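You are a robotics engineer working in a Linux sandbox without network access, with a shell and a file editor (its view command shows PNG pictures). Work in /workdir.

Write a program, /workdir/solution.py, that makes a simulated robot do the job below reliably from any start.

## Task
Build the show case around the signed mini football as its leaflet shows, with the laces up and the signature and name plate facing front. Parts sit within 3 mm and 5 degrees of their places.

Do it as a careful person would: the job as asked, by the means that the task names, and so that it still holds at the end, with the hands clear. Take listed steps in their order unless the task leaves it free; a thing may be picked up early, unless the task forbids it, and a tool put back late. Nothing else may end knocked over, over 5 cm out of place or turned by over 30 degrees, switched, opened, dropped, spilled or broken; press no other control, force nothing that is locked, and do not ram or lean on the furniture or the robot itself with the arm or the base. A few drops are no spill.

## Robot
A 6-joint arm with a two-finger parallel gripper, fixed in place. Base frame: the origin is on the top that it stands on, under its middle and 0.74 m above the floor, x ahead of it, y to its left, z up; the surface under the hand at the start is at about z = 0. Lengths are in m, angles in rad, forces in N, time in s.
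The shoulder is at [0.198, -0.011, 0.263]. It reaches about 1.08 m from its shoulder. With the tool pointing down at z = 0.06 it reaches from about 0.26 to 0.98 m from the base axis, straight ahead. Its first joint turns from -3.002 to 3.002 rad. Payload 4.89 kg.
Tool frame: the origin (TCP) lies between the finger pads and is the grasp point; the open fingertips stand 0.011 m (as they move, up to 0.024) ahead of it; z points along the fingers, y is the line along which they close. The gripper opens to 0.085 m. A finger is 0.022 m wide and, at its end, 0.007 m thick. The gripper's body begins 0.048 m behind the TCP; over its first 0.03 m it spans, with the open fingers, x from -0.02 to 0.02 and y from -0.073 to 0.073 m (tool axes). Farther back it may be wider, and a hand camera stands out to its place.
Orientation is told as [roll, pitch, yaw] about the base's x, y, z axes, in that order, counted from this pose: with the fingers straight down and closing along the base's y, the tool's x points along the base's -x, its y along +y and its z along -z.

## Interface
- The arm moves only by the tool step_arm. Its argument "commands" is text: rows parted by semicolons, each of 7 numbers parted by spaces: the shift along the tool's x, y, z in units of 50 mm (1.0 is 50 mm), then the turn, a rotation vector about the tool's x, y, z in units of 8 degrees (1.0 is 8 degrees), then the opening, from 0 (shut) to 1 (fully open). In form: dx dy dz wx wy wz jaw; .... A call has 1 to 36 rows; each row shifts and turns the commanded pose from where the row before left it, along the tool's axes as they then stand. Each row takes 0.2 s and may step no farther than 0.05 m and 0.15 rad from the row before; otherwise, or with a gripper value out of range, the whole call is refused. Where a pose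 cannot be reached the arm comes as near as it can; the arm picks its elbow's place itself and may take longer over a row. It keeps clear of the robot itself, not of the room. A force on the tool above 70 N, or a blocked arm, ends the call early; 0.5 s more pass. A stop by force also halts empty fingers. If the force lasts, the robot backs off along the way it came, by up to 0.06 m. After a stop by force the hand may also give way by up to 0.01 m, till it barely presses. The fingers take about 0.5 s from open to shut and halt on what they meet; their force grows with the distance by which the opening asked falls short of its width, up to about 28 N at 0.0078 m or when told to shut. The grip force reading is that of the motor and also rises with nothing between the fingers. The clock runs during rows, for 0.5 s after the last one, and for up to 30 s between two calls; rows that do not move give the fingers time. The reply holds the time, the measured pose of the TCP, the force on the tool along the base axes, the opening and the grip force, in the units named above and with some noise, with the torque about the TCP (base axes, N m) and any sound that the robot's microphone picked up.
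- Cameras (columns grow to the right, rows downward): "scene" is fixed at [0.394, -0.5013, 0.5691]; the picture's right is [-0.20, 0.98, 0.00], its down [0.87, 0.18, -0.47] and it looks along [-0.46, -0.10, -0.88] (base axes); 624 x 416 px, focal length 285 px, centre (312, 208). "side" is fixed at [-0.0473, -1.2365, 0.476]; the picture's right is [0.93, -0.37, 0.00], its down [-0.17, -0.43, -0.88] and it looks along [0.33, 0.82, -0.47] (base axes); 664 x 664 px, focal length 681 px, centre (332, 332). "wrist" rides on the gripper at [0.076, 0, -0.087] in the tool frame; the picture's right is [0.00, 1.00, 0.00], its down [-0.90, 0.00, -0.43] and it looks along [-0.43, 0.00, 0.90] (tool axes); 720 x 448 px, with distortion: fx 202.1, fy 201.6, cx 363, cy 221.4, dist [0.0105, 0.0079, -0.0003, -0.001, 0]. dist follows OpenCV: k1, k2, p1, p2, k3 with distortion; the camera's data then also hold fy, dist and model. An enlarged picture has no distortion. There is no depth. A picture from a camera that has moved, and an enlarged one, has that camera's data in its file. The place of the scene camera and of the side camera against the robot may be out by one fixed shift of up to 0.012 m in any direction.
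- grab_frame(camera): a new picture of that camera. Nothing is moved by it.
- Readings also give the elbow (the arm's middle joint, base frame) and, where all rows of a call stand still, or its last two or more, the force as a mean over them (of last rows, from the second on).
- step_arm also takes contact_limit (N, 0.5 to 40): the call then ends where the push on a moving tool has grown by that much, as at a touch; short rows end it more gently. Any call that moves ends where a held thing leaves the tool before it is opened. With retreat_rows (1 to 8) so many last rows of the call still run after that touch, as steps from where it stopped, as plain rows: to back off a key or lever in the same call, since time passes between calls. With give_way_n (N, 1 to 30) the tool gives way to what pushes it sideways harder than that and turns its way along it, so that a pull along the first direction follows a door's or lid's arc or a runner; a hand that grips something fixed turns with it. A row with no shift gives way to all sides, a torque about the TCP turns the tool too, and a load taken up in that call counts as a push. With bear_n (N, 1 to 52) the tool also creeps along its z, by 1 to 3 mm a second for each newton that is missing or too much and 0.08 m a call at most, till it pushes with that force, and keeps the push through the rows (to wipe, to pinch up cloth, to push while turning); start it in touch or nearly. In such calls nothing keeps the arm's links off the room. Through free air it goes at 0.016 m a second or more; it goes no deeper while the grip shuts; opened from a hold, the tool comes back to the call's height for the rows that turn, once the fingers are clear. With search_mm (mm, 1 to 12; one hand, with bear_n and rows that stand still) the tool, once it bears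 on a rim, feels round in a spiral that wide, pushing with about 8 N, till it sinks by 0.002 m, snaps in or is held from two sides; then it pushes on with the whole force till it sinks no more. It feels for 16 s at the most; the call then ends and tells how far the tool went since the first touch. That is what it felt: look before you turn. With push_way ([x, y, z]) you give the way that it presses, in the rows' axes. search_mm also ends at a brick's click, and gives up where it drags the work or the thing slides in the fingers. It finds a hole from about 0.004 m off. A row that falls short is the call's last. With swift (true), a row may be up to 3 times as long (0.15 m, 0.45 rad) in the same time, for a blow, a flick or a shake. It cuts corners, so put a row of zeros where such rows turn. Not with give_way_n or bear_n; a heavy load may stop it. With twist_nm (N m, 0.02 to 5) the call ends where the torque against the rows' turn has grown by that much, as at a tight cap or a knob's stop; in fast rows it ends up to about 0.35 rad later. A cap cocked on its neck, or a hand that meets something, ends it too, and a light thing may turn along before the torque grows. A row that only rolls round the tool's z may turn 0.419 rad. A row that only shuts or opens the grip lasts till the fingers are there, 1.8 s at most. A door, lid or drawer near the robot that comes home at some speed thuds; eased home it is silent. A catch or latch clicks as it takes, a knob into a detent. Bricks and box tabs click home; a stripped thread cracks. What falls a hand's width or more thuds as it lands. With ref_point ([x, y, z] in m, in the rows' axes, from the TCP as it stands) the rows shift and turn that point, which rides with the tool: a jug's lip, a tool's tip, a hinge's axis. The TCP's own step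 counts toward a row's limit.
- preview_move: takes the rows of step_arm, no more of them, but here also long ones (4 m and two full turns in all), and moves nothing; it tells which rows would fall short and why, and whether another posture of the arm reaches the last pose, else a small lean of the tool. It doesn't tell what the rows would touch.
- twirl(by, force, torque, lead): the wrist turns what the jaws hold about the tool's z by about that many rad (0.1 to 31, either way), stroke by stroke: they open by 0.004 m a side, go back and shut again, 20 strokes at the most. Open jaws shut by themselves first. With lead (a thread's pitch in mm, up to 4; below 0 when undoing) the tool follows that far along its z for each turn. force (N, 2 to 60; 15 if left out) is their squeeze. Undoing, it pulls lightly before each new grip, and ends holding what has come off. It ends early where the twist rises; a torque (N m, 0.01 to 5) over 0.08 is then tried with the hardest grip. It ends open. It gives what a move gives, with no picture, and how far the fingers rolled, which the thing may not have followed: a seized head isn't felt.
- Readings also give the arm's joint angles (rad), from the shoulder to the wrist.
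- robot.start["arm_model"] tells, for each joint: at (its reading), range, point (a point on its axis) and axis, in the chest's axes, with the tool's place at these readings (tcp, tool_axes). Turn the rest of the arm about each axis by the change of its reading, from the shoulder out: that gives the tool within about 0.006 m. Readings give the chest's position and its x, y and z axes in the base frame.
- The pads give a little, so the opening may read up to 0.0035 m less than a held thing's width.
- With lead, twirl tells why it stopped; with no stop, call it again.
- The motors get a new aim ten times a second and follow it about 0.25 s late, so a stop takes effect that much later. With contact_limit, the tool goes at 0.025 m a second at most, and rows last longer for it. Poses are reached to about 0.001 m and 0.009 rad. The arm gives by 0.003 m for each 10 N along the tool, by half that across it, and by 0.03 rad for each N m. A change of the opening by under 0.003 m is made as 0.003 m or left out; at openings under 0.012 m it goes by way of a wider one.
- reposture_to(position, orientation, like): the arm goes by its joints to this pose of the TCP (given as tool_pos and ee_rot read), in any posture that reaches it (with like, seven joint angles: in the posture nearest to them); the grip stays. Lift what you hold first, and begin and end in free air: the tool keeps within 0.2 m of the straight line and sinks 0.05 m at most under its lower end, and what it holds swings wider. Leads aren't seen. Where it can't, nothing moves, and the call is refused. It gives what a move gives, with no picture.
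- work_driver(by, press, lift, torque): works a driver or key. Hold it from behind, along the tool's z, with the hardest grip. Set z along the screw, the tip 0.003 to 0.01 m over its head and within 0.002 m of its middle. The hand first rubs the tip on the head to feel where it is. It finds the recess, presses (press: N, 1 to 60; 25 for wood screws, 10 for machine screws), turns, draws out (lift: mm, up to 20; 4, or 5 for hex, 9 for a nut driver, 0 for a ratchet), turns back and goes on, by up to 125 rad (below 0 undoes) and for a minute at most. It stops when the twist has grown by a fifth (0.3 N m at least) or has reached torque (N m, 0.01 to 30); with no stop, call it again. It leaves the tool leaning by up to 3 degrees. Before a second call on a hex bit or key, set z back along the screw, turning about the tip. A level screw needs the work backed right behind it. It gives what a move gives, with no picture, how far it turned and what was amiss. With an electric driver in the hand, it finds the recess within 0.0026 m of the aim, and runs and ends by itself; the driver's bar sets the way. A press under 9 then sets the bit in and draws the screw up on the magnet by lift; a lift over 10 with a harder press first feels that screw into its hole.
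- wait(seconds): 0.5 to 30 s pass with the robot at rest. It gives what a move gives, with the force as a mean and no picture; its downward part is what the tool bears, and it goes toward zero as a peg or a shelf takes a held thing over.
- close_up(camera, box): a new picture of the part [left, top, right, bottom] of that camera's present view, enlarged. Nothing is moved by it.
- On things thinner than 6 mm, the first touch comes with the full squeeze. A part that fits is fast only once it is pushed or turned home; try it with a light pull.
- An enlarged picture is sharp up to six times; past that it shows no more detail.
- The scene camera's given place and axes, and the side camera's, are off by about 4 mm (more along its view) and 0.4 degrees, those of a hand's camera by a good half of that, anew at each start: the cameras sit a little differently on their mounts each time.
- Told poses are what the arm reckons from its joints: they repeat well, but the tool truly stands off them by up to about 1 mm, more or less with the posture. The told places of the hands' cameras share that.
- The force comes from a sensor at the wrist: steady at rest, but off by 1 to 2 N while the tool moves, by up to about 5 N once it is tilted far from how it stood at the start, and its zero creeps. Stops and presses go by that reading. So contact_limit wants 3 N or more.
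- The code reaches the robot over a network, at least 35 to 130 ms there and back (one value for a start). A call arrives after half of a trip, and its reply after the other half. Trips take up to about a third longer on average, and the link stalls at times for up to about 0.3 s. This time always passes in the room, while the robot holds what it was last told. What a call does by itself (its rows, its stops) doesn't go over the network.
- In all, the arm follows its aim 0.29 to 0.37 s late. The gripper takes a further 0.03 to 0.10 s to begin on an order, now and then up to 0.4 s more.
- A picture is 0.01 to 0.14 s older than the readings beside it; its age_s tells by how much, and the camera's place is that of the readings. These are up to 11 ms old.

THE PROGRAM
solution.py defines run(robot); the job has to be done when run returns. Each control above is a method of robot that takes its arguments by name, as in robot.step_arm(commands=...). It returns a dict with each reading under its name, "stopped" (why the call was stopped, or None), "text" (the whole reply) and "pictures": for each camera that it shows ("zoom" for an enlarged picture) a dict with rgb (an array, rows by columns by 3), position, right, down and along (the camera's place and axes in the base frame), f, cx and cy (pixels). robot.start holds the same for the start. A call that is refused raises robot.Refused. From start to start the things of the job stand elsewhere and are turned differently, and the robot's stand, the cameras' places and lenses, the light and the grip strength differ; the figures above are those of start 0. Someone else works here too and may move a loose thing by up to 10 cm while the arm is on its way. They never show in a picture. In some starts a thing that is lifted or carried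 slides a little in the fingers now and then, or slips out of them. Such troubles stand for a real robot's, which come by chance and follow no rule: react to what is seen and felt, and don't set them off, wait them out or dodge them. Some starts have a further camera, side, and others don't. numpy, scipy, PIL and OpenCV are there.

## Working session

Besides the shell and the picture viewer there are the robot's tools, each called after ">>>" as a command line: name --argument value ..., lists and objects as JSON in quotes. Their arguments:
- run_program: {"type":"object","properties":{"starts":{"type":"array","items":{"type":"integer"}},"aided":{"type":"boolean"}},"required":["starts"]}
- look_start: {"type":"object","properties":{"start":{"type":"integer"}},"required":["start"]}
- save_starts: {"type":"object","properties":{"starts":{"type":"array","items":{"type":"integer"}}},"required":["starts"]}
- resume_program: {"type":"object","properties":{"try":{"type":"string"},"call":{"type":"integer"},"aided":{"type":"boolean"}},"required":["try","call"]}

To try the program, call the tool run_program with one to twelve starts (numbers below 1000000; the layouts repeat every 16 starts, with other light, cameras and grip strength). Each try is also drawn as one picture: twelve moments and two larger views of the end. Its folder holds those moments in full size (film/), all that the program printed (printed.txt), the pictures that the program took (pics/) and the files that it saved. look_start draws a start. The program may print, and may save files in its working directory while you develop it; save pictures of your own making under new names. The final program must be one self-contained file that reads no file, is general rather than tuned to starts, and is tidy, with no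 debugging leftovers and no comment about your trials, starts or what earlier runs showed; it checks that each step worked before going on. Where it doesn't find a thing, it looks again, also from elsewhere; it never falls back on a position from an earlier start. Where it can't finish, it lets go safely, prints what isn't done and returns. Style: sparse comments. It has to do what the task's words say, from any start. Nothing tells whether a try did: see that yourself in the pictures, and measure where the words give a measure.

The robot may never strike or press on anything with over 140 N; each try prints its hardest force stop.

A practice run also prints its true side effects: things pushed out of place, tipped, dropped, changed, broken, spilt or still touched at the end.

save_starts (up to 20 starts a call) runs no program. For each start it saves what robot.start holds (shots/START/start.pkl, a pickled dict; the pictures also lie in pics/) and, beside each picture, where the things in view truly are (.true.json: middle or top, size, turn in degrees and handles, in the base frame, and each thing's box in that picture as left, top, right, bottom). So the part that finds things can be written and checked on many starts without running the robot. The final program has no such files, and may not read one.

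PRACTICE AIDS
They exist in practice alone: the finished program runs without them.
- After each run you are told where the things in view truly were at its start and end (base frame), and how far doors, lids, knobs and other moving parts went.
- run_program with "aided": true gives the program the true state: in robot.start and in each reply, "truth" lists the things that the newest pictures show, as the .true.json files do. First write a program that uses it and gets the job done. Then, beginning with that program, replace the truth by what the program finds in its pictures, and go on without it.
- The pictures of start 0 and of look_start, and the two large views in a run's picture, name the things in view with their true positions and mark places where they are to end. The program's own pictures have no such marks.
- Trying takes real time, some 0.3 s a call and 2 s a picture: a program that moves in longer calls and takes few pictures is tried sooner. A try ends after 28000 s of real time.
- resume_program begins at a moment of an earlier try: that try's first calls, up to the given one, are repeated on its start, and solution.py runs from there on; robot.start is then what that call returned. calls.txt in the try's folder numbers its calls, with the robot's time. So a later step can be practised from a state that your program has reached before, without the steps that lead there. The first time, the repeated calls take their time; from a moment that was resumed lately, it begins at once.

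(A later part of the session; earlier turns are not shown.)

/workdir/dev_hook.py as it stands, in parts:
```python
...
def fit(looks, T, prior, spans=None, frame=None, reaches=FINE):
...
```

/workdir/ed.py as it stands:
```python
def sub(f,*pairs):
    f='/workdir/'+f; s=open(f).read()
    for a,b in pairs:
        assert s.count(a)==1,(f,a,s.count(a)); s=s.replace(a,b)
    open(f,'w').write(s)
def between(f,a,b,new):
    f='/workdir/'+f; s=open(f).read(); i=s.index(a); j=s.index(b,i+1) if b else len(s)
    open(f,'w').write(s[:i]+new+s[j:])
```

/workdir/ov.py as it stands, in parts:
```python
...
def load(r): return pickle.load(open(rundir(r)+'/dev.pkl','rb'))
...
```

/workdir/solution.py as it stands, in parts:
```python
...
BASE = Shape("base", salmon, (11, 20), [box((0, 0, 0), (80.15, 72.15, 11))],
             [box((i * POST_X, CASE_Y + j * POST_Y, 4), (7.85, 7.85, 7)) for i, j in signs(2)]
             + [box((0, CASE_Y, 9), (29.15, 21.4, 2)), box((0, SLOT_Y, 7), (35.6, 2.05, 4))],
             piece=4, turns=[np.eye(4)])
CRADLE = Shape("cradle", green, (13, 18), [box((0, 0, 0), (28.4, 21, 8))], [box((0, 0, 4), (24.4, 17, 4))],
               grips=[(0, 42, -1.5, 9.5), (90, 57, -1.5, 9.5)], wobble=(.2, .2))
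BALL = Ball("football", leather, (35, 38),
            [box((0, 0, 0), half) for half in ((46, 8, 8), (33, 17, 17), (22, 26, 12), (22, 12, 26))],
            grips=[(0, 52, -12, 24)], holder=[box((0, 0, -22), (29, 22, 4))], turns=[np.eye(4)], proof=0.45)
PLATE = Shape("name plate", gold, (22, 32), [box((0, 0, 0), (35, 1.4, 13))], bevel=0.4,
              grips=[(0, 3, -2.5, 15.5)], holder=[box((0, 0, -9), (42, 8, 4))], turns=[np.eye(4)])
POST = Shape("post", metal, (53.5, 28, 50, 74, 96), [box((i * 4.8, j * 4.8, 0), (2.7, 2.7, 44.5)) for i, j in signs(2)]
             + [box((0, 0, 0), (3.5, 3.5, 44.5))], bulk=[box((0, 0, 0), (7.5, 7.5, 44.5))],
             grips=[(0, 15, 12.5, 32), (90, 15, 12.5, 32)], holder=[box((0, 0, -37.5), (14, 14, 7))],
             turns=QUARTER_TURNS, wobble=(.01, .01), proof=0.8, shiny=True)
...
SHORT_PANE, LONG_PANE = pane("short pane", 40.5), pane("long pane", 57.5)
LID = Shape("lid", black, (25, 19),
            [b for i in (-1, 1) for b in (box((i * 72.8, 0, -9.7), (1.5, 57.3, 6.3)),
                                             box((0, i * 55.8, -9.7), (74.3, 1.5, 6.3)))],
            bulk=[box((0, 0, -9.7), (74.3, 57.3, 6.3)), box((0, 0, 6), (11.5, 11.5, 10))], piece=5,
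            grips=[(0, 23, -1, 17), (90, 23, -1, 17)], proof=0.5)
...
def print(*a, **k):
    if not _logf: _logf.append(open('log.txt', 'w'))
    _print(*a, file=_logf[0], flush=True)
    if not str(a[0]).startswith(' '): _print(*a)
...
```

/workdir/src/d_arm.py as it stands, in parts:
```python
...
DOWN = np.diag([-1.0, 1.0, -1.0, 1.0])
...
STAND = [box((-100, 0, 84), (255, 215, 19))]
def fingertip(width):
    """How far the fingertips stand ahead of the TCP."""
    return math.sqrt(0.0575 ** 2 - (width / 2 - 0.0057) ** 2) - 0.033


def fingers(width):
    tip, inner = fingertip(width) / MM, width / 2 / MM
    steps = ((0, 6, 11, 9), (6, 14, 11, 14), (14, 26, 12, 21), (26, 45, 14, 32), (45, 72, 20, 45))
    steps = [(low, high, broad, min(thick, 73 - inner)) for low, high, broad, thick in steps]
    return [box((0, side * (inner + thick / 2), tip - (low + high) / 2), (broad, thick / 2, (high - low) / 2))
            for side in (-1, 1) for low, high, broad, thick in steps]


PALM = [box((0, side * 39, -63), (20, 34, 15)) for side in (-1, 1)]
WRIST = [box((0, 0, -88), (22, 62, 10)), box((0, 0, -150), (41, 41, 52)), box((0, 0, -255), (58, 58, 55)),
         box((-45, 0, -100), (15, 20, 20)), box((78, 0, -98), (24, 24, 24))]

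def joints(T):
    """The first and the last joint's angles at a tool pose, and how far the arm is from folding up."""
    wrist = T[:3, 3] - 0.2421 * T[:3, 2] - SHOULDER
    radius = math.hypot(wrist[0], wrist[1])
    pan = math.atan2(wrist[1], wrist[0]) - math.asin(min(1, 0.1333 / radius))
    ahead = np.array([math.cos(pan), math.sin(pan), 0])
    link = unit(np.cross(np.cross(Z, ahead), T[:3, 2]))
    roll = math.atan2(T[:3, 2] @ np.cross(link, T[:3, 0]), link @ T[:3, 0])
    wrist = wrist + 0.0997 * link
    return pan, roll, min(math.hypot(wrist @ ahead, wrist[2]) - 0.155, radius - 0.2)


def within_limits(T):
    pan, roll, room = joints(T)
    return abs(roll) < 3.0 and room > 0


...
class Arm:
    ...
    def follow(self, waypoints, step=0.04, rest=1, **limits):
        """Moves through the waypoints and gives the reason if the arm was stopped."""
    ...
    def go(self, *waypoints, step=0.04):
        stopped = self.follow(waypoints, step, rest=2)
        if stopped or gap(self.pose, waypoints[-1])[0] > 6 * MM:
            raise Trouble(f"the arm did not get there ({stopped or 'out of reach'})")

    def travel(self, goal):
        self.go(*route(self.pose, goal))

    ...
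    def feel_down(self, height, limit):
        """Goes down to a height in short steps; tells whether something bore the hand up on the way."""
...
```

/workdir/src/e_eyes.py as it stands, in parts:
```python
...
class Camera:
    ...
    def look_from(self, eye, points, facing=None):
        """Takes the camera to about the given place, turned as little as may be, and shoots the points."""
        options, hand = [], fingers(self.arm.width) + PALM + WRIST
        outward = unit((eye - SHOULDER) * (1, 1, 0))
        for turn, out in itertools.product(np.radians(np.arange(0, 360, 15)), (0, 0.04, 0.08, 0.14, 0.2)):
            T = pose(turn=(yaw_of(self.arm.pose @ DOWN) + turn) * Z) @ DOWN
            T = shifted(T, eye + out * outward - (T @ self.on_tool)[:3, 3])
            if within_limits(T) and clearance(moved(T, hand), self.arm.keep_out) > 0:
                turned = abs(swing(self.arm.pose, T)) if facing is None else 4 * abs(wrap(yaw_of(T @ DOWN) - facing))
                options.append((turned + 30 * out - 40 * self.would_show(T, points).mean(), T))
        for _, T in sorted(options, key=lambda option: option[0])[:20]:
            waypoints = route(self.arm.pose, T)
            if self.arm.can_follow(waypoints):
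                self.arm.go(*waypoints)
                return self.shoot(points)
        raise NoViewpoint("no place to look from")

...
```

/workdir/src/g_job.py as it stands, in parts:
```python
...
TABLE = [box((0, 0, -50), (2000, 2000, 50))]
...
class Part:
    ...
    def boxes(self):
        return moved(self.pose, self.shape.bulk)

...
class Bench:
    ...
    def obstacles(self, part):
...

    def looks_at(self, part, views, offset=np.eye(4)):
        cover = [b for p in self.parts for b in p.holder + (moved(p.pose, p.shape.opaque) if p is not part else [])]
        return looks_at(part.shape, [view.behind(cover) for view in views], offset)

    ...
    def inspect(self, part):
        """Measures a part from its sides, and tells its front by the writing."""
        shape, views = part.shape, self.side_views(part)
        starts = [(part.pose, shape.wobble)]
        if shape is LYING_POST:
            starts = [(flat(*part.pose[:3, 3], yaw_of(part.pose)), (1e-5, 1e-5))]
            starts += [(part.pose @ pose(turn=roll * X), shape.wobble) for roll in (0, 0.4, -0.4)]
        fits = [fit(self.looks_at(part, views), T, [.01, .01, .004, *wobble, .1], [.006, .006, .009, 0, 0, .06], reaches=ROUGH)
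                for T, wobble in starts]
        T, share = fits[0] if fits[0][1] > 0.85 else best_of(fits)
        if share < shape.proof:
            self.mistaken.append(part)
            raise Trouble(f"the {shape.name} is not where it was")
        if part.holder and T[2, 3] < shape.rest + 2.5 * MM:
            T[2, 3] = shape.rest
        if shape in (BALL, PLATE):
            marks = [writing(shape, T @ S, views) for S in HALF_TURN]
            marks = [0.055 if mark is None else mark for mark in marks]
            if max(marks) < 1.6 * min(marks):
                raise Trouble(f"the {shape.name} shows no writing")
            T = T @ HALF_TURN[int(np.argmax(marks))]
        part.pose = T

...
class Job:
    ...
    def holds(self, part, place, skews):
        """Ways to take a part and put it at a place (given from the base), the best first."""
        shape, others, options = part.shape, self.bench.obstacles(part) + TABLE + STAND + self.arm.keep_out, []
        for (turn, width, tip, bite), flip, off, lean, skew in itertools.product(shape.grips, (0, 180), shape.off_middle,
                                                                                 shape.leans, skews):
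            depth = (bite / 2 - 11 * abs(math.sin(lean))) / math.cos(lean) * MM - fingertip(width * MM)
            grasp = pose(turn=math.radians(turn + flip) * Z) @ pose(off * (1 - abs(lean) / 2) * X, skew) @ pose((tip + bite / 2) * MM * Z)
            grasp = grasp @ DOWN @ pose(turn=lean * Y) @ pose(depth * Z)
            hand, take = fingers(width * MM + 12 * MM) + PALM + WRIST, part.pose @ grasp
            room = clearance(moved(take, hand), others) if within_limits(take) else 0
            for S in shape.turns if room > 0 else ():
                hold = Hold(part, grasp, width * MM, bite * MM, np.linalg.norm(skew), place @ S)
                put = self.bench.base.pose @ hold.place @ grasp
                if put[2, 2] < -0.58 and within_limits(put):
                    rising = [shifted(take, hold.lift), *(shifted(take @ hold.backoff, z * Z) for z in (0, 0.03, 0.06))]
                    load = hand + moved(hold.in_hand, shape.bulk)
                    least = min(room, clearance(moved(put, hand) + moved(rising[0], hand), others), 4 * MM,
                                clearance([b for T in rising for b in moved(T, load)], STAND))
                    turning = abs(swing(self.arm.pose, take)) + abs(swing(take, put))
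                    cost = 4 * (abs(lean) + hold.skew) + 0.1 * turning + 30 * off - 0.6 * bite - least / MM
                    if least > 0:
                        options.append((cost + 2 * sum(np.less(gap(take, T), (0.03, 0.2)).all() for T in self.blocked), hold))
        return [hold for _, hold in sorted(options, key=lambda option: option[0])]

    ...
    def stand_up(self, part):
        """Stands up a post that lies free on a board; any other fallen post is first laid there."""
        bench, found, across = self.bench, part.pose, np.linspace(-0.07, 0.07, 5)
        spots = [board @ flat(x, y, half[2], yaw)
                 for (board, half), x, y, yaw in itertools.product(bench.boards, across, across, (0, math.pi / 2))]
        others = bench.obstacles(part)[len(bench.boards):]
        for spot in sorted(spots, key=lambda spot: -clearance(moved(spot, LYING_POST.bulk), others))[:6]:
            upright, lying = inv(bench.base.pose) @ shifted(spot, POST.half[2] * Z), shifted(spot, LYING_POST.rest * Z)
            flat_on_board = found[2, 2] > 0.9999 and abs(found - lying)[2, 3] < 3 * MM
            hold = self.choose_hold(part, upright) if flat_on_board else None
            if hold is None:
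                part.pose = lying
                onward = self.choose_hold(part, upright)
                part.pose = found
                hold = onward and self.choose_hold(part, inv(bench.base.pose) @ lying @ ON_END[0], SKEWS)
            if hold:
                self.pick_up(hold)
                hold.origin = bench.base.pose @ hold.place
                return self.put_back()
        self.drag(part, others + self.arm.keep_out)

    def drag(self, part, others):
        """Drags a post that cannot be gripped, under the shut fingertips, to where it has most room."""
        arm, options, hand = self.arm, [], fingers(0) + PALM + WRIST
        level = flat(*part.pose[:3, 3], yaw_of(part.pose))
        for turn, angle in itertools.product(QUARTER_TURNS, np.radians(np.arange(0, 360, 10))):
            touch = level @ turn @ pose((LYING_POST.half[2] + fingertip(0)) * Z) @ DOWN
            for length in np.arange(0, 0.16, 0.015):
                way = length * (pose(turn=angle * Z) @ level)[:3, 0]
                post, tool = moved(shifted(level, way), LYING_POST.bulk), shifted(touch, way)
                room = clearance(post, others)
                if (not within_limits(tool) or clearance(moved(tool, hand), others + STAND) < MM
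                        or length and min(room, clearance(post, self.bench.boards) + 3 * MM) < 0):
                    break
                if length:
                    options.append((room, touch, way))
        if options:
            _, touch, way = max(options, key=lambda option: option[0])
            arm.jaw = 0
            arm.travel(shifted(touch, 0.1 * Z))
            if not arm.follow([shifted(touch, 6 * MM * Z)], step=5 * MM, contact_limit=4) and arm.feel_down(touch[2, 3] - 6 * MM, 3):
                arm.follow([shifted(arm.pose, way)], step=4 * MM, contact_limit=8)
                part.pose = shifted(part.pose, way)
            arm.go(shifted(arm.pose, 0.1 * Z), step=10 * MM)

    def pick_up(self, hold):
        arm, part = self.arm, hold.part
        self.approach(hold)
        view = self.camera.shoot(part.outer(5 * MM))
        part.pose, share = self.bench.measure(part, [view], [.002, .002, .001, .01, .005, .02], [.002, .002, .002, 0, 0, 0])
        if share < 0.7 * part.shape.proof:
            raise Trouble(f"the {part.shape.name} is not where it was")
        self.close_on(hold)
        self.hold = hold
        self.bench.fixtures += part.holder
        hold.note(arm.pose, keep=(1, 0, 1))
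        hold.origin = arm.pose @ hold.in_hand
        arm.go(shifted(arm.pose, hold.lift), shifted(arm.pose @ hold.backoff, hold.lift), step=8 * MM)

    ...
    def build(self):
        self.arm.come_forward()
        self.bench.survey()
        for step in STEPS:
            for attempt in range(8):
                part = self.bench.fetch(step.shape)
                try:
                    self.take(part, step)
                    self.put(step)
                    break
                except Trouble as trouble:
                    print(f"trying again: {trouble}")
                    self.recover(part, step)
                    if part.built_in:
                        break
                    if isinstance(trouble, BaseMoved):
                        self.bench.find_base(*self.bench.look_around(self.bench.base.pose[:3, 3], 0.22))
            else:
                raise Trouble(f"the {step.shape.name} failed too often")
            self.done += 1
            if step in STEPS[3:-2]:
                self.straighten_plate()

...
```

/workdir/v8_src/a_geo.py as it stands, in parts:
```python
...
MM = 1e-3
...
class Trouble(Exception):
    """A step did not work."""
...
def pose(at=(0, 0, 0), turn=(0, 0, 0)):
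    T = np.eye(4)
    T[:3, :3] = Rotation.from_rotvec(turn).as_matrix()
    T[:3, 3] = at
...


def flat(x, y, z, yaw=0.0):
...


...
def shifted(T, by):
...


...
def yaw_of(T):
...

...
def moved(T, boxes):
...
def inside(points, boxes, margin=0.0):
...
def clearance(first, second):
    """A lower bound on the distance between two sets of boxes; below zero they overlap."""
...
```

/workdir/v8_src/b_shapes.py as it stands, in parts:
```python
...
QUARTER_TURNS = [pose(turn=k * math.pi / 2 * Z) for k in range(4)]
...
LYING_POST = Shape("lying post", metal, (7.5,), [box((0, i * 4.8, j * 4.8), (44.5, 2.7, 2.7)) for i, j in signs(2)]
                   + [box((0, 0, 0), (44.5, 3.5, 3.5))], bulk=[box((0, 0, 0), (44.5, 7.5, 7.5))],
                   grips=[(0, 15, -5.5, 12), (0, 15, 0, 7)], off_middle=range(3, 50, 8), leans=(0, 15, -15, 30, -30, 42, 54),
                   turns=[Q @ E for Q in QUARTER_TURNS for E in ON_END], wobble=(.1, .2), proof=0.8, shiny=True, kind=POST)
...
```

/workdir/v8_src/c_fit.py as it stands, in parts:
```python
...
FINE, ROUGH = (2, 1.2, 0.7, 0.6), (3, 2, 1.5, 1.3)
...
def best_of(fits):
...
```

```bash
cd /workdir && ./lg 044_start67 190 | awk '/trying again/{f=1} f' | grep -v "search\|inspect\|measure_base\|TEXT" | head -60
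```

```text
trying again: the arm did not get there (stopped in row 8: the held thing left the tool; the commanded pose is now the measured one)
 grip c51 10.0 -> 9.9 0.1 [0.9 0.2 0.4] tool [308.1 -651.5 209.3] [-0.1 7.6 32. ] t 99.5
 stock c61 at [305. -654.] [('lying post*', '[283.6 -625.8 16.1] [-3.8 -0.2 117.8]', 2)] posts 
 fit12 c85 pick_up lying post 0.98 by [-0.1 -0.8 -0.6] [0.4 0. -0.2] -> [284.1 -626.3 16.5] [0.4 0. 117.6] ERR [0.1 0.7 -0.5] yaw 102.0 tilt 90
 grip c87 0.0 -> 15.2 25.9 [-0.1 0.1 0.1] tool [301. -657.7 37. ] [-0.4 14.8 -62.7] t 156.0
 fit13 c90 measure_held lying post 0.91 by [0.3 0.1 -0.6] [-0. -1.5 0. ] -> [305.1 -88. 70.9] [0. 1.3 94.8] ERR [0.1 0. 0.9] yaw 98.0 tilt 93 slid 1.4 0 [0.91 0.92 0.92]
 feel c103 to 34.5 -> True went 14.1 [(0.5, 0.9, 0.1), (-0.3, 0.2, 2.8), (-0.2, 0.4, 4.1)] rel [-1. -0.5 0.6] [0.2 -0.3 -0.2]
 grip c104 24.9 -> 25.1 0.0 [0.1 1.2 0.7] tool [310. -124.3 37.2] [0. 16.5 -85.6] t 182.4
trying again: a post had fallen
 stock c114 at [307. -88.] [('lying post*', '[307.3 -88.4 17.7] [-3.4 0.3 94.3]', 1)] posts 
 fit20 c139 pick_up lying post 0.98 by [-0.6 -0.6 -0.5] [0.4 -0.1 0.2] -> [307.7 -88.7 16.4] [0.4 -0.1 94.5] ERR [-0.3 0.3 -0.6] yaw 128.0 tilt 90
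 grip c141 0.0 -> 14.9 25.3 [-1.3 0.3 0.2] tool [310.3 -125.7 41.6] [-0.7 42.1 -86. ] t 240.2
 fit21 c145 measure_held lying post 0.86 by [0. 0.3 0.4] [0. 0.3 -0. ] -> [306.3 -87. 109. ] [26.1 89.8 -59.3] ERR [-0.7 0. 1. ] yaw -85.0 tilt 180 slid -0.4 0 [0.86 0.86 0.89]
 feel c158 to 87.0 -> True went 14.5 [(-1.9, 1.0, 0.6), (-1.6, 1.2, 0.6), (-1.8, 1.3, 5.1)] rel [-0.7 -0.1 0.1] [0.1 0.3 -0.3]
 grip c159 24.9 -> 25.1 0.1 [-1.5 0.8 0.9] tool [309. -113.2 90.6] [0.4 -48.6 94.2] t 271.9
trying again: a post had fallen
 stock c169 at [307. -88.] [('post', '[305.9 -86.9 53.5] [0. 0. 4.9]', 1)] posts 
 fit25 c178 pick_up post 1.00 by [0.7 -0.1 0.1] [-0.2 0. -1.3] -> [225.6 -684.1 53.6] [0. 0.1 0.7] ERR [0.6 0.9 -0.4] yaw -90.0 tilt 0
 grip c180 0.0 -> 15.2 25.6 [0.8 -0.2 0.8] tool [225.6 -684.2 90.5] [0.1 0.1 0.6] t 327.4
 fit26 c183 measure_held post 0.96 by [-0.2 0.6 0.5] [-0. 0.3 0. ] -> [376.9 -388. 106.6] [-0.1 0.1 -14.1] ERR [-0.1 1. 0.6] yaw -105.0 tilt 0 slid -0.5 0 [0.96 0.96 0.87 0.8 0.78 0.71 0.69]
 settle True 5 calls, off [-0.06 0. 0.37] max 0.08 tilt [2.1 -2.4 1.8]
 feel c197 to 101.1 -> False went 9.4 [(-0.2, 0.0, -0.5), (0.6, -0.2, -0.4), (0.1, -0.1, 0.0)] rel [-0. 0.2 12. ] [-0.1 0.1 -0.1]
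 feel c208 to 89.1 -> True went 11.6 [(0.2, 0.6, -0.4), (0.2, 0.9, 2.8), (0.2, 1.5, 5.6)] rel [0.1 0.2 0.4] [-0. 0.2 -0.1]
 grip c209 25.2 -> 25.1 0.1 [0.6 0.6 0.2] tool [377.5 -389.4 89.5] [0. 0. -14.4] t 364.9
 fit35 c212 check post 1.00 by [-0.2 -0.4 -0. ] [0.1 -0.3 -0. ] -> [377.7 -388.6 52.8] [0. -0.3 165.7] ERR [-0.3 0.4 -0.2] yaw -105.0 tilt 0
 fit37 c221 pick_up post 0.99 by [0.5 -0. -0.1] [0.3 0. -0.8] -> [306.6 -87. 53.4] [-0. 0. 5.3] ERR [0.6 0. -0.6] yaw -85.0 tilt 180
 grip c223 0.0 -> 15.2 25.3 [-0.4 1.1 1.2] tool [309.4 -86.1 92.1] [-0.2 12.2 5.3] t 385.3
 grip c226 23.0 -> 23.2 0.0 [-0.9 0.1 0.4] tool [337.5 -573.6 130.2] [0. -8.3 90.5] t 395.7
 grip c227 0.0 -> 0.0 19.6 [-1. 0. 0.4] tool [337.5 -573.6 130.1] [0. -8.3 90.5] t 397.7
trying again: dropped on purpose
 grip c228 10.0 -> 9.9 0.1 [-0.5 0. 0.3] tool [337.5 -573.6 130.1] [0. -8.3 90.5] t 399.3
 stock c238 at [337. -563.] [('lying post*', '[338.1 -601.5 16.4] [-4.7 0.4 91.3]', 1)] posts 
 feel c264 to 43.2 -> True went 7.9 [(0.5, 0.4, -0.1), (0.5, 0.7, 2.2), (-0.1, 2.6, 7.6)] rel 
trying again: a post had fallen
 stock c275 at [336. -587.] [('lying post*', '[335. -587.2 17.6] [-1.7 -0.3 91.3]', 1)] posts 
trying again: a post had fallen
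 stock c299 at [340. -588.] [('lying post*', '[335.4 -587. 17.6] [-4.2 -0.1 91.3]', 1)] posts 
trying again: a post had fallen
 stock c323 at [340. -588.] [('lying post*', '[335.1 -587. 16.8] [-2.7 0.1 91.3]', 1)] posts 
trying again: a post had fallen
 stock c347 at [340. -588.] [('lying post*', '[335.3 -587. 17.2] [-4.6 0.2 91.3]', 1)] posts 
trying again: a post had fallen
 stock c371 at [340. -587.] [('lying post*', '[335.3 -587. 17.2] [-2.9 0.1 91.3]', 1)] posts 
trying again: a post had fallen
 stock c395 at [340. -587.] [('lying post*', '[335.4 -586.9 17.8] [-4.7 0.1 91.3]', 1)] posts 
trying again: a post had fallen
 stock c419 at [340. -587.] [('lying post*', '[335.1 -586.9 16.6] [-3. 0.1 91.3]', 1)] posts 
stopped: the post failed too often; not built in: post, post
 mount [-2. 1.4 -3.9] [0. 0.2 0.1] gains [0.95 0.93 0.98] calls 420
```

```bash
cd /workdir && cat > /tmp/e5.py <<'EOF'
import sys; sys.path.insert(0,'/workdir')
from ed import *
between('src/g_job.py','    def drag(self, part, others):','    def pick_up(self, hold):','''    def drag(self, part, others):
        """Drags a post that cannot be gripped, under the shut fingertips, to where the hand has most room."""
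        arm, level, options = self.arm, flat(*part.pose[:3, 3], yaw_of(part.pose)), []
        grips = [moved(level @ S @ pose(0.04 * X, lean * Y) @ pose(0.02 * Z) @ DOWN, hand_at(0.027))
                 for S in HALF_TURN for lean in (0, 0.4)]
        for turn, angle in itertools.product(QUARTER_TURNS[1::2], np.radians(np.arange(0, 360, 6))):
            touch = level @ turn @ pose((LYING_POST.half[2] + fingertip(0)) * Z) @ DOWN
            for length in np.arange(0.01, 0.16, 0.01):
                way = pose(length * (pose(turn=angle * Z) @ level)[:3, 0])
                both = moved(way @ level, LYING_POST.bulk) + moved(way @ touch, hand_at(0))
                if not within_limits(way @ touch) or clearance(both, others) < 0 or clearance(both, self.bench.boards) < -3 * MM:
                    break
                options.append((max(clearance(moved(way, grip), others) for grip in grips) - 0.05 * length, touch, way))
        if options:
            _, touch, way = max(options, key=lambda option: option[0])
            arm.jaw = 0
            arm.travel(shifted(touch, 0.1 * Z))
            free = not arm.follow([shifted(touch, 6 * MM * Z)], step=5 * MM, contact_limit=4)
            if free and arm.feel_down(touch[2, 3] - 6 * MM, 3):
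                arm.follow([way @ arm.pose], step=4 * MM, contact_limit=8)
                part.pose = way @ part.pose
            arm.go(shifted(arm.pose, 0.1 * Z), step=10 * MM)

''')
sub('src/g_job.py',
 ('hand, take = fingers(width * MM + 12 * MM) + PALM + WRIST, part.pose @ grasp','hand, take = hand_at(width * MM + 12 * MM), part.pose @ grasp'),
 ('self.drag(part, others + self.arm.keep_out)','self.drag(part, others + STAND + self.arm.keep_out)'),
 ('for attempt in range(8):','for attempt in range(10):'))
sub('src/e_eyes.py',('options, hand = [], fingers(self.arm.width) + PALM + WRIST','options, hand = [], hand_at(self.arm.width)'))
sub('src/d_arm.py',('''

def joints(T):''','''

def hand_at(width):
    return fingers(width) + PALM + WRIST


def joints(T):'''))
EOF
python3 /tmp/e5.py; ./mk.sh dev_hook.py dev_drop2.py
```

```text
1573 solution.py
```

>>> run_program --starts '[67]' --aided true

```text
start 67: the program ran to its end; ended at 743 s after 514 calls; force stops 0; side effects: none; picture: runs/045_start67/film.png
truly, at the start (base frame, m): show case base middle [0.309, -0.408, 0.011], turned 166.0 degrees; ball cradle middle [0.225, -0.257, 0.017], turned -85.0 degrees; signed mini football middle [0.356, -0.23, 0.035], turned -85.0 degrees; grooved post middle [0.225, -0.685, 0.054], turned -90.0 degrees; grooved post middle [0.225, -0.747, 0.054], turned -90.0 degrees; grooved post middle [0.325, -0.685, 0.054], turned -90.0 degrees; grooved post middle [0.325, -0.747, 0.054], turned -90.0 degrees; long clear pane middle [0.364, -0.583, 0.046], turned -90.0 degrees; short clear pane middle [0.19, -0.583, 0.046], turned -90.0 degrees; short clear pane middle [0.306, -0.583, 0.046], turned -90.0 degrees; long clear pane middle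 [0.248, -0.583, 0.046], turned -90.0 degrees; show case lid middle [0.222, -0.113, 0.025], turned -85.0 degrees; name plate middle [0.343, -0.095, 0.022], turned -85.0 degrees; pane board middle [0.275, -0.645, 0.012], turned -90.0 degrees
truly, at the end (base frame, m): show case base middle [0.309, -0.408, 0.011], turned 166.0 degrees; ball cradle middle [0.225, -0.257, 0.017], turned -85.0 degrees; signed mini football middle [0.356, -0.23, 0.035], turned -85.0 degrees; grooved post middle [0.315, -0.087, 0.017], turned -9.0 degrees; grooved post middle [0.227, -0.746, 0.054], turned -91.0 degrees; grooved post middle [0.378, -0.39, 0.053], turned -104.0 degrees; grooved post middle [0.327, -0.747, 0.054], turned -91.0 degrees; long clear pane middle [0.369, -0.584, 0.046], turned -91.0 degrees; short clear pane middle [0.195, -0.582, 0.046], turned -91.0 degrees; short clear pane middle [0.311, -0.583, 0.046], turned -91.0 degrees; long clear pane middle [0.253, -0.582, 0.046], turned -91.0 degrees; show case lid middle [0.222, -0.113, 0.025], turned -85.0 degrees; name plate middle [0.343, -0.095, 0.022], turned -85.0 degrees; football board middle [0.278, -0.161, 0.009], turned -85.0 degrees; yellow towel middle [0.404, 0.125, 0.023], its own corners [[0.306, 0.078, 0.003], [0.431, 0.107, 0.003], [0.474, 0.211, 0.003], [0.266, 0.135, 0.003]], 26% lying open
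trying again: the arm did not get there (stopped in row 5: the held thing left the tool; the commanded pose is now the measured one)
trying again: dropped on purpose
trying again: a post had fallen
trying again: a post had fallen
trying again: a post had fallen
trying again: a post had fallen
trying again: a post had fallen
trying again: a post had fallen
trying again: a post had fallen
trying again: the fingers missed the lying post
trying again: a post had fallen
stopped: the post failed too often; not built in: post, post
```

```bash
cd /workdir && ./lg 045_start67 200 | awk '/trying again/{f=1} f' | grep -v "search\|inspect\|measure_base\|TEXT\|settle" | cut -c1-185 | head -70
```

```text
trying again: the arm did not get there (stopped in row 5: the held thing left the tool; the commanded pose is now the measured one)
 grip c52 10.0 -> 9.9 0.2 [0.5 -0.4 1.4] tool [318. -668.1 210.3] [-0.1 3.5 16. ] t 98.1
 stock c62 at [316. -669.] [] posts [(225, -747, 54, 0), (225, -685, 54, 0), (325, -751, 54, 7), (326, -711, 52, 44)]
 stock c71 at [309. -408.] [] posts [(225, -747, 54, 0), (225, -685, 54, 0), (325, -751, 54, 7), (326, -711, 52, 44)]
 stock c80 at [274. -646.] [('post*', '[325.3 -701.3 43.6] [1.1 44.1 -88.8]', 13)] posts 
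 fit9 c107 pick_up post 0.85 by [0.1 0.7 0.9] [-0. -0. -1.8] -> [325.8 -703.4 45.5] [-1.2 43.9 -91.8] ERR [-0.2 7.6 -6.5] yaw -90.0 tilt 44
 grip c109 0.0 -> 15.2 26.1 [0.6 0.2 0.7] tool [326. -724.8 78.9] [-0.9 8.1 -91.2] t 209.1
 fit10 c112 measure_held post 0.67 by [0. -0.2 0.1] [-0. -0.6 0. ] -> [376.5 -389.1 105.8] [-0.2 -0.5 -104.2] ERR [-0.5 -0.1 -9.2] yaw -103.0 tilt 1 slid -0.1 0 [0.67 0.66 0.64 0.58 0.6
 feel c125 to 103.8 -> False went 8.7 [(1.9, -2.0, -0.9), (1.3, -1.4, -1.2), (1.0, -0.9, -0.8)] rel [0. -0. 11.7] [-0. -0.1 0.1]
 feel c134 to 91.0 -> False went 12.4 [(1.2, -2.7, 0.3), (0.5, -4.1, 0.7), (0.4, -3.8, 0.9)] rel [0.3 0.2 -0.7] [0.1 -0.6 0. ]
 grip c135 25.2 -> 25.1 0.0 [2. -1.2 0. ] tool [380.1 -381. 90.7] [0.1 -35.3 -104.4] t 242.7
 fit19 c138 check post 0.94 by [-0.6 1.1 -0.3] [0.2 -0. -0.8] -> [378. -389.8 52.8] [0.1 -0. 164.9] ERR [-0. 0.2 -0.2] yaw -104.0 tilt 0
 fit21 c147 pick_up post 0.98 by [-0.3 -0.4 -0.1] [-0.1 -0. -0.5] -> [224.6 -684.6 53.4] [-0. 0. 0.1] ERR [-0.4 0.4 -0.6] yaw -90.0 tilt 0
 grip c149 0.0 -> 14.9 26.1 [0.3 0.2 -0.1] tool [224.9 -684.9 90.9] [0. 0.2 -179.9] t 261.8
 grip c152 23.0 -> 23.2 0.1 [0. 0.6 0.1] tool [335.8 -574.5 130.1] [-0.1 20.4 -89.8] t 271.4
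 grip c153 0.0 -> 0.0 20.0 [-0.3 0.5 0.4] tool [335.8 -574.5 130.1] [-0.1 20.4 -89.8] t 273.0
trying again: dropped on purpose
 grip c154 10.0 -> 9.9 0.1 [-0.2 0.9 0.4] tool [335.8 -574.5 130.1] [-0.1 20.4 -89.8] t 274.6
 stock c164 at [336. -562.] [('lying post*', '[344.4 -598.8 17.4] [1.6 -0.2 90.1]', 8)] posts 
trying again: a post had fallen
 stock c198 at [342. -599.] [('lying post*', '[335.3 -598.8 17.2] [-3.6 -0. 90.2]', 1)] posts 
trying again: a post had fallen
 stock c232 at [340. -599.] [('lying post*', '[335.3 -598.7 16.4] [-3.8 0.3 90.2]', 1)] posts 
trying again: a post had fallen
 stock c266 at [340. -599.] [('lying post*', '[335.6 -598.7 17.5] [4.2 0.4 -90. ]', 1)] posts 
trying again: a post had fallen
 stock c300 at [340. -599.] [('lying post*', '[335.3 -598.8 17. ] [-4.1 0.2 90.2]', 1)] posts 
trying again: a post had fallen
 stock c334 at [340. -599.] [('lying post*', '[335.4 -598.8 16.8] [3.7 -0.2 -89.7]', 1)] posts 
trying again: a post had fallen
 stock c368 at [340. -599.] [('lying post*', '[332.8 -598.3 20.7] [45.6 0.3 90.2]', 5)] posts 
 feel c402 to 41.9 -> True went 5.6 [(0.4, 0.4, 0.2), (0.4, 1.2, 2.7), (0.3, 2.0, 5.7)] rel 
trying again: a post had fallen
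 stock c413 at [339. -619.] [('lying post*', '[335.7 -618.6 16.5] [-3.4 -0.3 90.1]', 1)] posts 
 fit54 c440 pick_up lying post 0.80 by [-0.4 -1.9 -0.9] [0.3 0. 0.1] -> [339.1 -618.8 19.3] [-23.9 0.1 90.1] ERR [3.1 0.2 2.3] yaw 0.0 tilt 90
 grip c442 0.0 -> 7.7 26.0 [0.5 0.4 7. ] tool [328.5 -656.9 45.6] [24.6 13.5 -83.5] t 623.2
 grip c443 17.7 -> 17.7 0.1 [1.4 0. -0.1] tool [328.5 -656.9 45.6] [24.7 13.4 -83.5] t 625.2
trying again: the fingers missed the lying post
 stock c453 at [339. -619.] [('lying post*', '[340.1 -619.1 15.6] [-5. -0.1 92.2]', 2)] posts 
 fit59 c480 pick_up lying post 0.97 by [-0.1 -0.8 -0.8] [-0.1 -0. 0.1] -> [340.5 -619.1 16.3] [-0.1 -0. 92.2] ERR [0.5 0.9 -0.7] yaw 2.0 tilt 90
 grip c482 0.0 -> 16.7 25.6 [-2.5 -0.6 0.2] tool [339.8 -663.8 42.7] [0.2 15.1 -102.1] t 681.7
 fit62 c485 measure_held lying post 0.31 by [0.1 1.2 -3.2] [0. -0.6 -0. ] -> [307.3 -88.6 60.1] [0.3 0.6 94.6] ERR [-5.7 0.4 -0.9] yaw -9.0 tilt 78 slid 9.6 2 [0.28 0.31 0.31]
 feel c500 to 49.1 -> False went 18.8 [(-0.1, 0.0, 1.0), (-0.2, 0.3, 1.2), (-0.4, -0.1, 1.0)] rel [-0.4 -0.5 -3.6] [0.1 -0. 0.1]
 grip c501 25.2 -> 24.8 0.0 [-0.1 0.4 0.3] tool [307.8 -132.6 48.4] [-0.1 15.7 -100.3] t 708.9
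trying again: a post had fallen
 stock c511 at [307. -88.] [('lying post*', '[315. -86.4 18.2] [-4.3 -0. 81. ]', 1)] posts 
stopped: the post failed too often; not built in: post, post
 mount [-2. 1.5 -3.9] [0. 0.2 0.1] gains [0.95 0.93 0.97] calls 512
```

```bash
cd /workdir && ./lg 045_start67 200 | grep "inspect" | sed -n '12,24p' | cut -c1-190; sed -n '165,200p' runs/045_start67/calls.txt | awk '{printf "%s:%s ", $2, substr($4,1,4)}'; echo; grep PREVIEW runs/045_start67/log.txt | sed -n '1,3p' | cut -c1-330
```

```text
 fit30 c238 inspect lying post 0.76 by [0. 0.5 0.5] [-0. 0. -0.1] -> [334.9 -598.7 16.9] [-0. 0. 90.1] ERR [-1.1 0.3 -0.1] yaw 0.0 tilt 90
 fit31 c238 inspect lying post 0.76 by [-0. -0.5 0.7] [-4.8 -0.2 -0.1] -> [335.7 -598.8 17.1] [-8.7 0.1 90.2] ERR [-0.3 0.2 0.1] yaw 0.0 tilt 90
 fit32 c238 inspect lying post 0.87 by [-0.5 -6. -3. ] [1.9 -0.1 -0.2] -> [340. -599.3 11.6] [21. 0.2 90. ] ERR [4. -0.3 -5.4] yaw 0.0 tilt 90
 fit33 c238 inspect lying post 0.68 by [-0. -2.2 1.6] [2.3 -0.1 -0.4] -> [336.6 -598.7 18.9] [-24.4 -0. 90. ] ERR [0.6 0.3 1.9] yaw 0.0 tilt 90
 fit34 c272 inspect lying post 0.72 by [0. -0.4 0. ] [0. -0. 0.1] -> [335.2 -598.7 17.5] [0. -0. -89.8] ERR [-0.8 0.3 0.5] yaw 0.0 tilt 90
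 fit35 c272 inspect lying post 0.76 by [0.1 0.6 0.1] [4.5 -0.5 0.1] -> [336.1 -598.8 17.7] [8.7 -0.2 -89.9] ERR [0.1 0.2 0.7] yaw 0.0 tilt 90
 fit36 c272 inspect lying post 0.73 by [0.1 2.3 1.3] [-3.1 -0.1 -0. ] -> [337. -598.8 19.7] [24. 0.3 -90.1] ERR [1. 0.2 2.7] yaw 0.0 tilt 90
 fit37 c272 inspect lying post 0.85 by [0.4 6.2 -3.3] [-1.4 -0.5 -0.2] -> [340.3 -599. 12.4] [-20.2 -0.2 -90. ] ERR [4.3 -0. -4.6] yaw 0.0 tilt 90
 fit38 c306 inspect lying post 0.75 by [0.1 0.4 0.5] [-0. 0. -0.1] -> [334.9 -598.7 17.5] [-0. 0. 90.1] ERR [-1.1 0.3 0.5] yaw 0.0 tilt 90
 fit39 c306 inspect lying post 0.76 by [0. -0.6 0.6] [-5.1 0. -0. ] -> [335.8 -598.8 17.7] [-9.2 0.2 90.1] ERR [-0.2 0.2 0.7] yaw 0.0 tilt 90
 fit40 c306 inspect lying post 0.85 by [-0.6 -6.1 -3. ] [2. 0. -0.2] -> [340.1 -599.4 12.2] [20.8 0.2 90. ] ERR [4.1 -0.4 -4.8] yaw 0.0 tilt 90
 fit41 c306 inspect lying post 0.78 by [0. -2.3 1.7] [3.5 -0. -0.2] -> [336.6 -598.8 19.6] [-23.6 0. 90. ] ERR [0.6 0.2 2.6] yaw 0.0 tilt 90
 fit42 c340 inspect lying post 0.75 by [-0.3 -0.4 0.4] [0. -0. -0.1] -> [335. -598.5 17.2] [0. -0. -89.8] ERR [-1. 0.5 0.2] yaw 0.0 tilt 90
302.4:prev 304.8:step 304.9:clos 305.1:prev 308.2:step 308.3:clos 309.3:prev 309.4:prev 309.5:prev 309.6:prev 309.7:prev 309.8:prev 309.9:prev 310.0:prev 310.1:prev 310.4:prev 310.5:prev 310.6:prev 310.7:prev 310.8:prev 310.9:prev 311.0:prev 311.1:prev 311.2:prev 312.6:prev 314.4:prev 317.4:step 317.7:clos 317.9:prev 321.7:step 321.8:clos 322.0:prev 325.0:step 325.1:clos 340.8:prev 343.4:step 
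  PREVIEW 40 would fall short: row 1, 2 (row 1: joint 3 at its end (1 is at the shoulder); short by 0.008 m and 0.0 rad; no clear posture reaches the last pose from here; it does with the tool turned by [-0.244, -0.087, 0.0] rad about the base axes)
  PREVIEW 41 would fall short: row 1, 2 (row 1: joint 3 at its end (1 is at the shoulder); short by 0.028 m and 0.017 rad; no clear posture reaches the last pose from here; it does with the tool turned by [-0.524, -0.052, 0.0] rad about the base axes)
  PREVIEW 87 would fall short: row 4, 5, 6, 7, 8, 9, 10, 11 (row 4: joint 3 at its end (1 is at the shoulder); short by 0.013 m and 0.192 rad; another posture of the arm reaches the last pose)
```

```bash
cd /workdir && cat > t_drag.py <<'EOF'
from data import *
import solution as S_, time
D=pickle.load(open('runs/045_start67/dev.pkl','rb'))
st=[s for s in D['stocks'] if s['call']==198][0]
SH={s.name:s for s in (BASE,CRADLE,BALL,PLATE,POST,LYING_POST,SHORT_PANE,LONG_PANE,LID)}
others=list(st['fixtures'])
for n,T,b,h in st['parts']:
    others+=h+moved(T,SH[n].bulk); print(n,np.round(T[:3,3]*1e3),b,len(h))
print([np.round(B[:3,3]*1e3) for B,h in st['fixtures']])
level=flat(.3353,-.5988,.0172,math.radians(90.2))
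for turn in QUARTER_TURNS[1::2]:
    touch=level@turn@pose((LYING_POST.half[2]+fingertip(0))*Z)@DOWN
    for d in (-.03,-.02,-.01,0,.01,.03,.06):
        way=pose(d*Y)
        print(d,within_limits(way@touch),'%.4f %.4f %.4f'%(clearance(moved(way@level,LYING_POST.bulk),others),clearance(moved(way@touch,hand_at(0)),others),clearance(moved(way@level,LYING_POST.bulk),st['boards'])))
EOF
python3 t_drag.py
```

```text
base [ 309. -407.   12.] True 0
cradle [ 225. -257.   13.] False 0
football [ 356. -230.   35.] False 1
lid [ 222. -113.   25.] False 0
long pane [ 364. -582.   46.] False 1
long pane [ 249. -583.   46.] False 1
short pane [ 308. -583.   46.] False 1
short pane [ 191. -584.   46.] False 1
post [ 325. -747.   54.] False 1
post [ 224. -747.   54.] False 1
name plate [344. -94.  22.] False 1
post [ 378. -389.   53.] True 0
[array([ 325., -685.,   16.]), array([ 225., -685.,   16.])]
-0.03 True -0.0029 0.0058 0.0007
-0.02 True 0.0071 0.0058 0.0007
-0.01 True 0.0118 0.0058 0.0007
0 True 0.0118 0.0058 0.0007
0.01 True 0.0118 0.0058 0.0007
0.03 True 0.0118 0.0059 0.0007
0.06 True 0.0037 0.0060 0.0007
-0.03 True -0.0029 0.0058 0.0007
-0.02 True 0.0071 0.0058 0.0007
-0.01 True 0.0118 0.0058 0.0007
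0 True 0.0118 0.0058 0.0007
0.01 True 0.0118 0.0058 0.0007
0.03 True 0.0118 0.0059 0.0007
0.06 True 0.0037 0.0060 0.0007
```

```bash
cd /workdir && cat > /tmp/e6.py <<'EOF'
import sys; sys.path.insert(0,'/workdir')
from ed import *
between('src/g_job.py','        starts = [(part.pose, shape.wobble)]','        if part.holder and T[2, 3] <','''        looks, rolls = self.looks_at(part, views), (0, 0.4, -0.4) if shape is LYING_POST else (0,)
        T, share = best_of(fit(looks, part.pose @ pose(turn=roll * X), [.01, .01, .004, *shape.wobble, .1],
                               [.006, .006, .009, 0, 0, .06], reaches=ROUGH) for roll in rolls)
        if shape is LYING_POST:
            level = flat(*part.pose[:2, 3], self.ground(part.pose) + shape.rest, yaw_of(part.pose))
            level, level_found = fit(looks, level, [.01, .01, .0005, 1e-5, 1e-5, .1], [.009, .009, 0, 0, 0, .06], reaches=ROUGH)
            T, share = best_of([(T, share), (level, level_found + 0.15)])
        if share < shape.proof:
            self.mistaken.append(part)
            raise Trouble(f"the {shape.name} is not where it was")
''')
sub('src/g_job.py',('''    def looks_at(self, part, views, offset''','''    def ground(self, T):
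        """The height of what lies under a pose."""
        return max(B[2, 3] + half[2] for B, half in TABLE + self.boards + self.base.boxes()
                   if inside([np.r_[T[:2, 3], B[2, 3]]], [(B, half)])[0])

    def looks_at(self, part, views, offset'''),
 ('''            flat_on_board = found[2, 2] > 0.9999 and abs(found - lying)[2, 3] < 3 * MM
''',''),
 ('''        others = bench.obstacles(part)[len(bench.boards):]
''','''        others = bench.obstacles(part)[len(bench.boards):]
        flat_on_board = found[2, 2] > 0.9999 and 5 * MM < bench.ground(found) < 15 * MM
'''))
EOF
python3 /tmp/e6.py; ./mk.sh dev_hook.py dev_drop2.py
```

```text
1578 solution.py
```

>>> run_program --starts '[63,66]' --aided true

```text
start 63: the program ran to its end; ended at 762 s after 442 calls; force stops 0; side effects: none; picture: runs/046_start63/film.png
truly, at the start (base frame, m): show case base middle [0.312, -0.459, 0.011], turned 81.0 degrees; ball cradle middle [0.18, -0.347, 0.012], turned -65.0 degrees; signed mini football middle [0.342, -0.274, 0.035], turned -95.0 degrees; grooved post middle [0.225, -0.735, 0.054], turned -90.0 degrees; grooved post middle [0.225, -0.797, 0.054], turned -90.0 degrees; grooved post middle [0.325, -0.735, 0.054], turned -90.0 degrees; grooved post middle [0.325, -0.797, 0.054], turned -90.0 degrees; long clear pane middle [0.364, -0.633, 0.046], turned -90.0 degrees; short clear pane middle [0.19, -0.633, 0.046], turned -90.0 degrees; short clear pane middle [0.306, -0.633, 0.046], turned -90.0 degrees; long clear pane middle [0.248, -0.633, 0.046], turned -90.0 degrees; show case lid middle [0.229, -0.137, 0.025], turned -95.0 degrees; name plate middle [0.351, -0.139, 0.022], turned -95.0 degrees; leaflet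 middle [0.564, -0.387, 0.133], turned -86.0 degrees; football board middle [0.277, -0.193, 0.009], turned -95.0 degrees; yellow towel middle [0.404, 0.075, 0.023], its own corners [[0.306, 0.028, 0.003], [0.431, 0.057, 0.003], [0.474, 0.161, 0.003], [0.266, 0.085, 0.003]], 26% lying open
truly, at the end (base frame, m): show case base middle [0.312, -0.459, 0.011], turned 81.0 degrees; ball cradle middle [0.18, -0.347, 0.012], turned -65.0 degrees; signed mini football middle [0.342, -0.274, 0.035], turned -95.0 degrees; grooved post middle [0.321, -0.162, 0.017], turned -20.0 degrees; grooved post middle [0.229, -0.795, 0.054], turned -92.0 degrees; grooved post middle [0.337, -0.526, 0.053], turned -99.0 degrees; grooved post middle [0.329, -0.799, 0.054], turned -92.0 degrees; long clear pane middle [0.375, -0.637, 0.046], turned -92.0 degrees; short clear pane middle [0.201, -0.631, 0.046], turned -92.0 degrees; short clear pane middle [0.317, -0.635, 0.046], turned -92.0 degrees; long clear pane middle [0.259, -0.633, 0.046], turned -92.0 degrees; show case lid middle [0.229, -0.137, 0.025], turned -95.0 degrees; name plate middle [0.351, -0.139, 0.022], turned -95.0 degrees; football board middle [0.277, -0.193, 0.009], turned -95.0 degrees; leaflet middle [0.564, -0.387, 0.133], turned -86.0 degrees; yellow towel middle [0.404, 0.075, 0.023], its own corners [[0.306, 0.028, 0.003], [0.431, 0.057, 0.003], [0.474, 0.161, 0.003], [0.266, 0.085, 0.003]], 26% lying open
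trying again: dropped on purpose
trying again: a post had fallen
trying again: a post had fallen
trying again: dropped on purpose
trying again: a post had fallen
trying again: a post had fallen
trying again: a post had fallen
trying again: a post had fallen
trying again: a post had fallen
trying again: a post had fallen
trying again: a post had fallen
trying again: a post had fallen
trying again: a post had fallen
stopped: the post failed too often; not built in: post, post

start 66: the program ran to its end; ended at 1333 s after 1200 calls; force stops 0; side effects: case post3 on the floor; picture: runs/046_start66/film.png
truly, at the start (base frame, m): show case base middle [0.301, -0.5, 0.011], turned 75.0 degrees; ball cradle middle [0.217, -0.35, 0.017], turned -106.0 degrees; signed mini football middle [0.359, -0.312, 0.035], turned -84.0 degrees; grooved post middle [0.225, -0.785, 0.054], turned -90.0 degrees; grooved post middle [0.225, -0.847, 0.054], turned -90.0 degrees; grooved post middle [0.325, -0.785, 0.054], turned -90.0 degrees; grooved post middle [0.325, -0.847, 0.054], turned -90.0 degrees; long clear pane middle [0.364, -0.683, 0.046], turned -90.0 degrees; short clear pane middle [0.19, -0.683, 0.046], turned -90.0 degrees; short clear pane middle [0.306, -0.683, 0.046], turned -90.0 degrees; long clear pane middle [0.248, -0.683, 0.046], turned -90.0 degrees; show case lid middle [0.222, -0.199, 0.025], turned -84.0 degrees; name plate middle [0.342, -0.178, 0.022], turned -84.0 degrees; leaflet middle [0.56, -0.486, 0.133], turned -90.0 degrees; football board middle [0.279, -0.245, 0.009], turned -84.0 degrees; pane board middle [0.275, -0.745, 0.012], turned -90.0 degrees
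truly, at the end (base frame, m): show case base middle [0.301, -0.5, 0.011], turned 75.0 degrees; ball cradle middle [0.217, -0.35, 0.017], turned -106.0 degrees; signed mini football middle [0.359, -0.312, 0.035], turned -84.0 degrees; grooved post middle [0.319, -0.569, 0.053], turned -105.0 degrees; grooved post middle [0.351, -0.449, 0.053], turned -105.0 degrees; grooved post middle [0.232, -0.545, 0.053], turned -15.0 degrees; grooved post middle [-0.089, -0.351, -0.732], turned -73.0 degrees; long clear pane middle [0.365, -0.684, 0.046], turned -91.0 degrees; short clear pane middle [0.191, -0.682, 0.046], turned -91.0 degrees; short clear pane middle [0.307, -0.683, 0.046], turned -90.0 degrees; long clear pane middle [0.249, -0.683, 0.046], turned -91.0 degrees; show case lid middle [0.222, -0.199, 0.025], turned -84.0 degrees; name plate middle [0.342, -0.178, 0.022], turned -84.0 degrees; leaflet middle [0.56, -0.486, 0.133], turned -90.0 degrees; football board middle [0.279, -0.245, 0.009], turned -84.0 degrees; pane board middle [0.278, -0.745, 0.012], turned -91.0 degrees
trying again: dropped on purpose
trying again: a post had fallen
trying again: a post had fallen
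trying again: a post had fallen
trying again: dropped on purpose
trying again: a post had fallen
trying again: a post had fallen
trying again: a post had fallen
trying again: a post had fallen
trying again: dropped on purpose
trying again: a post had fallen
trying again: a post had fallen
trying again: the fingers missed the lying post
trying again: a post had fallen
trying again: a post had fallen
the show case is built
```

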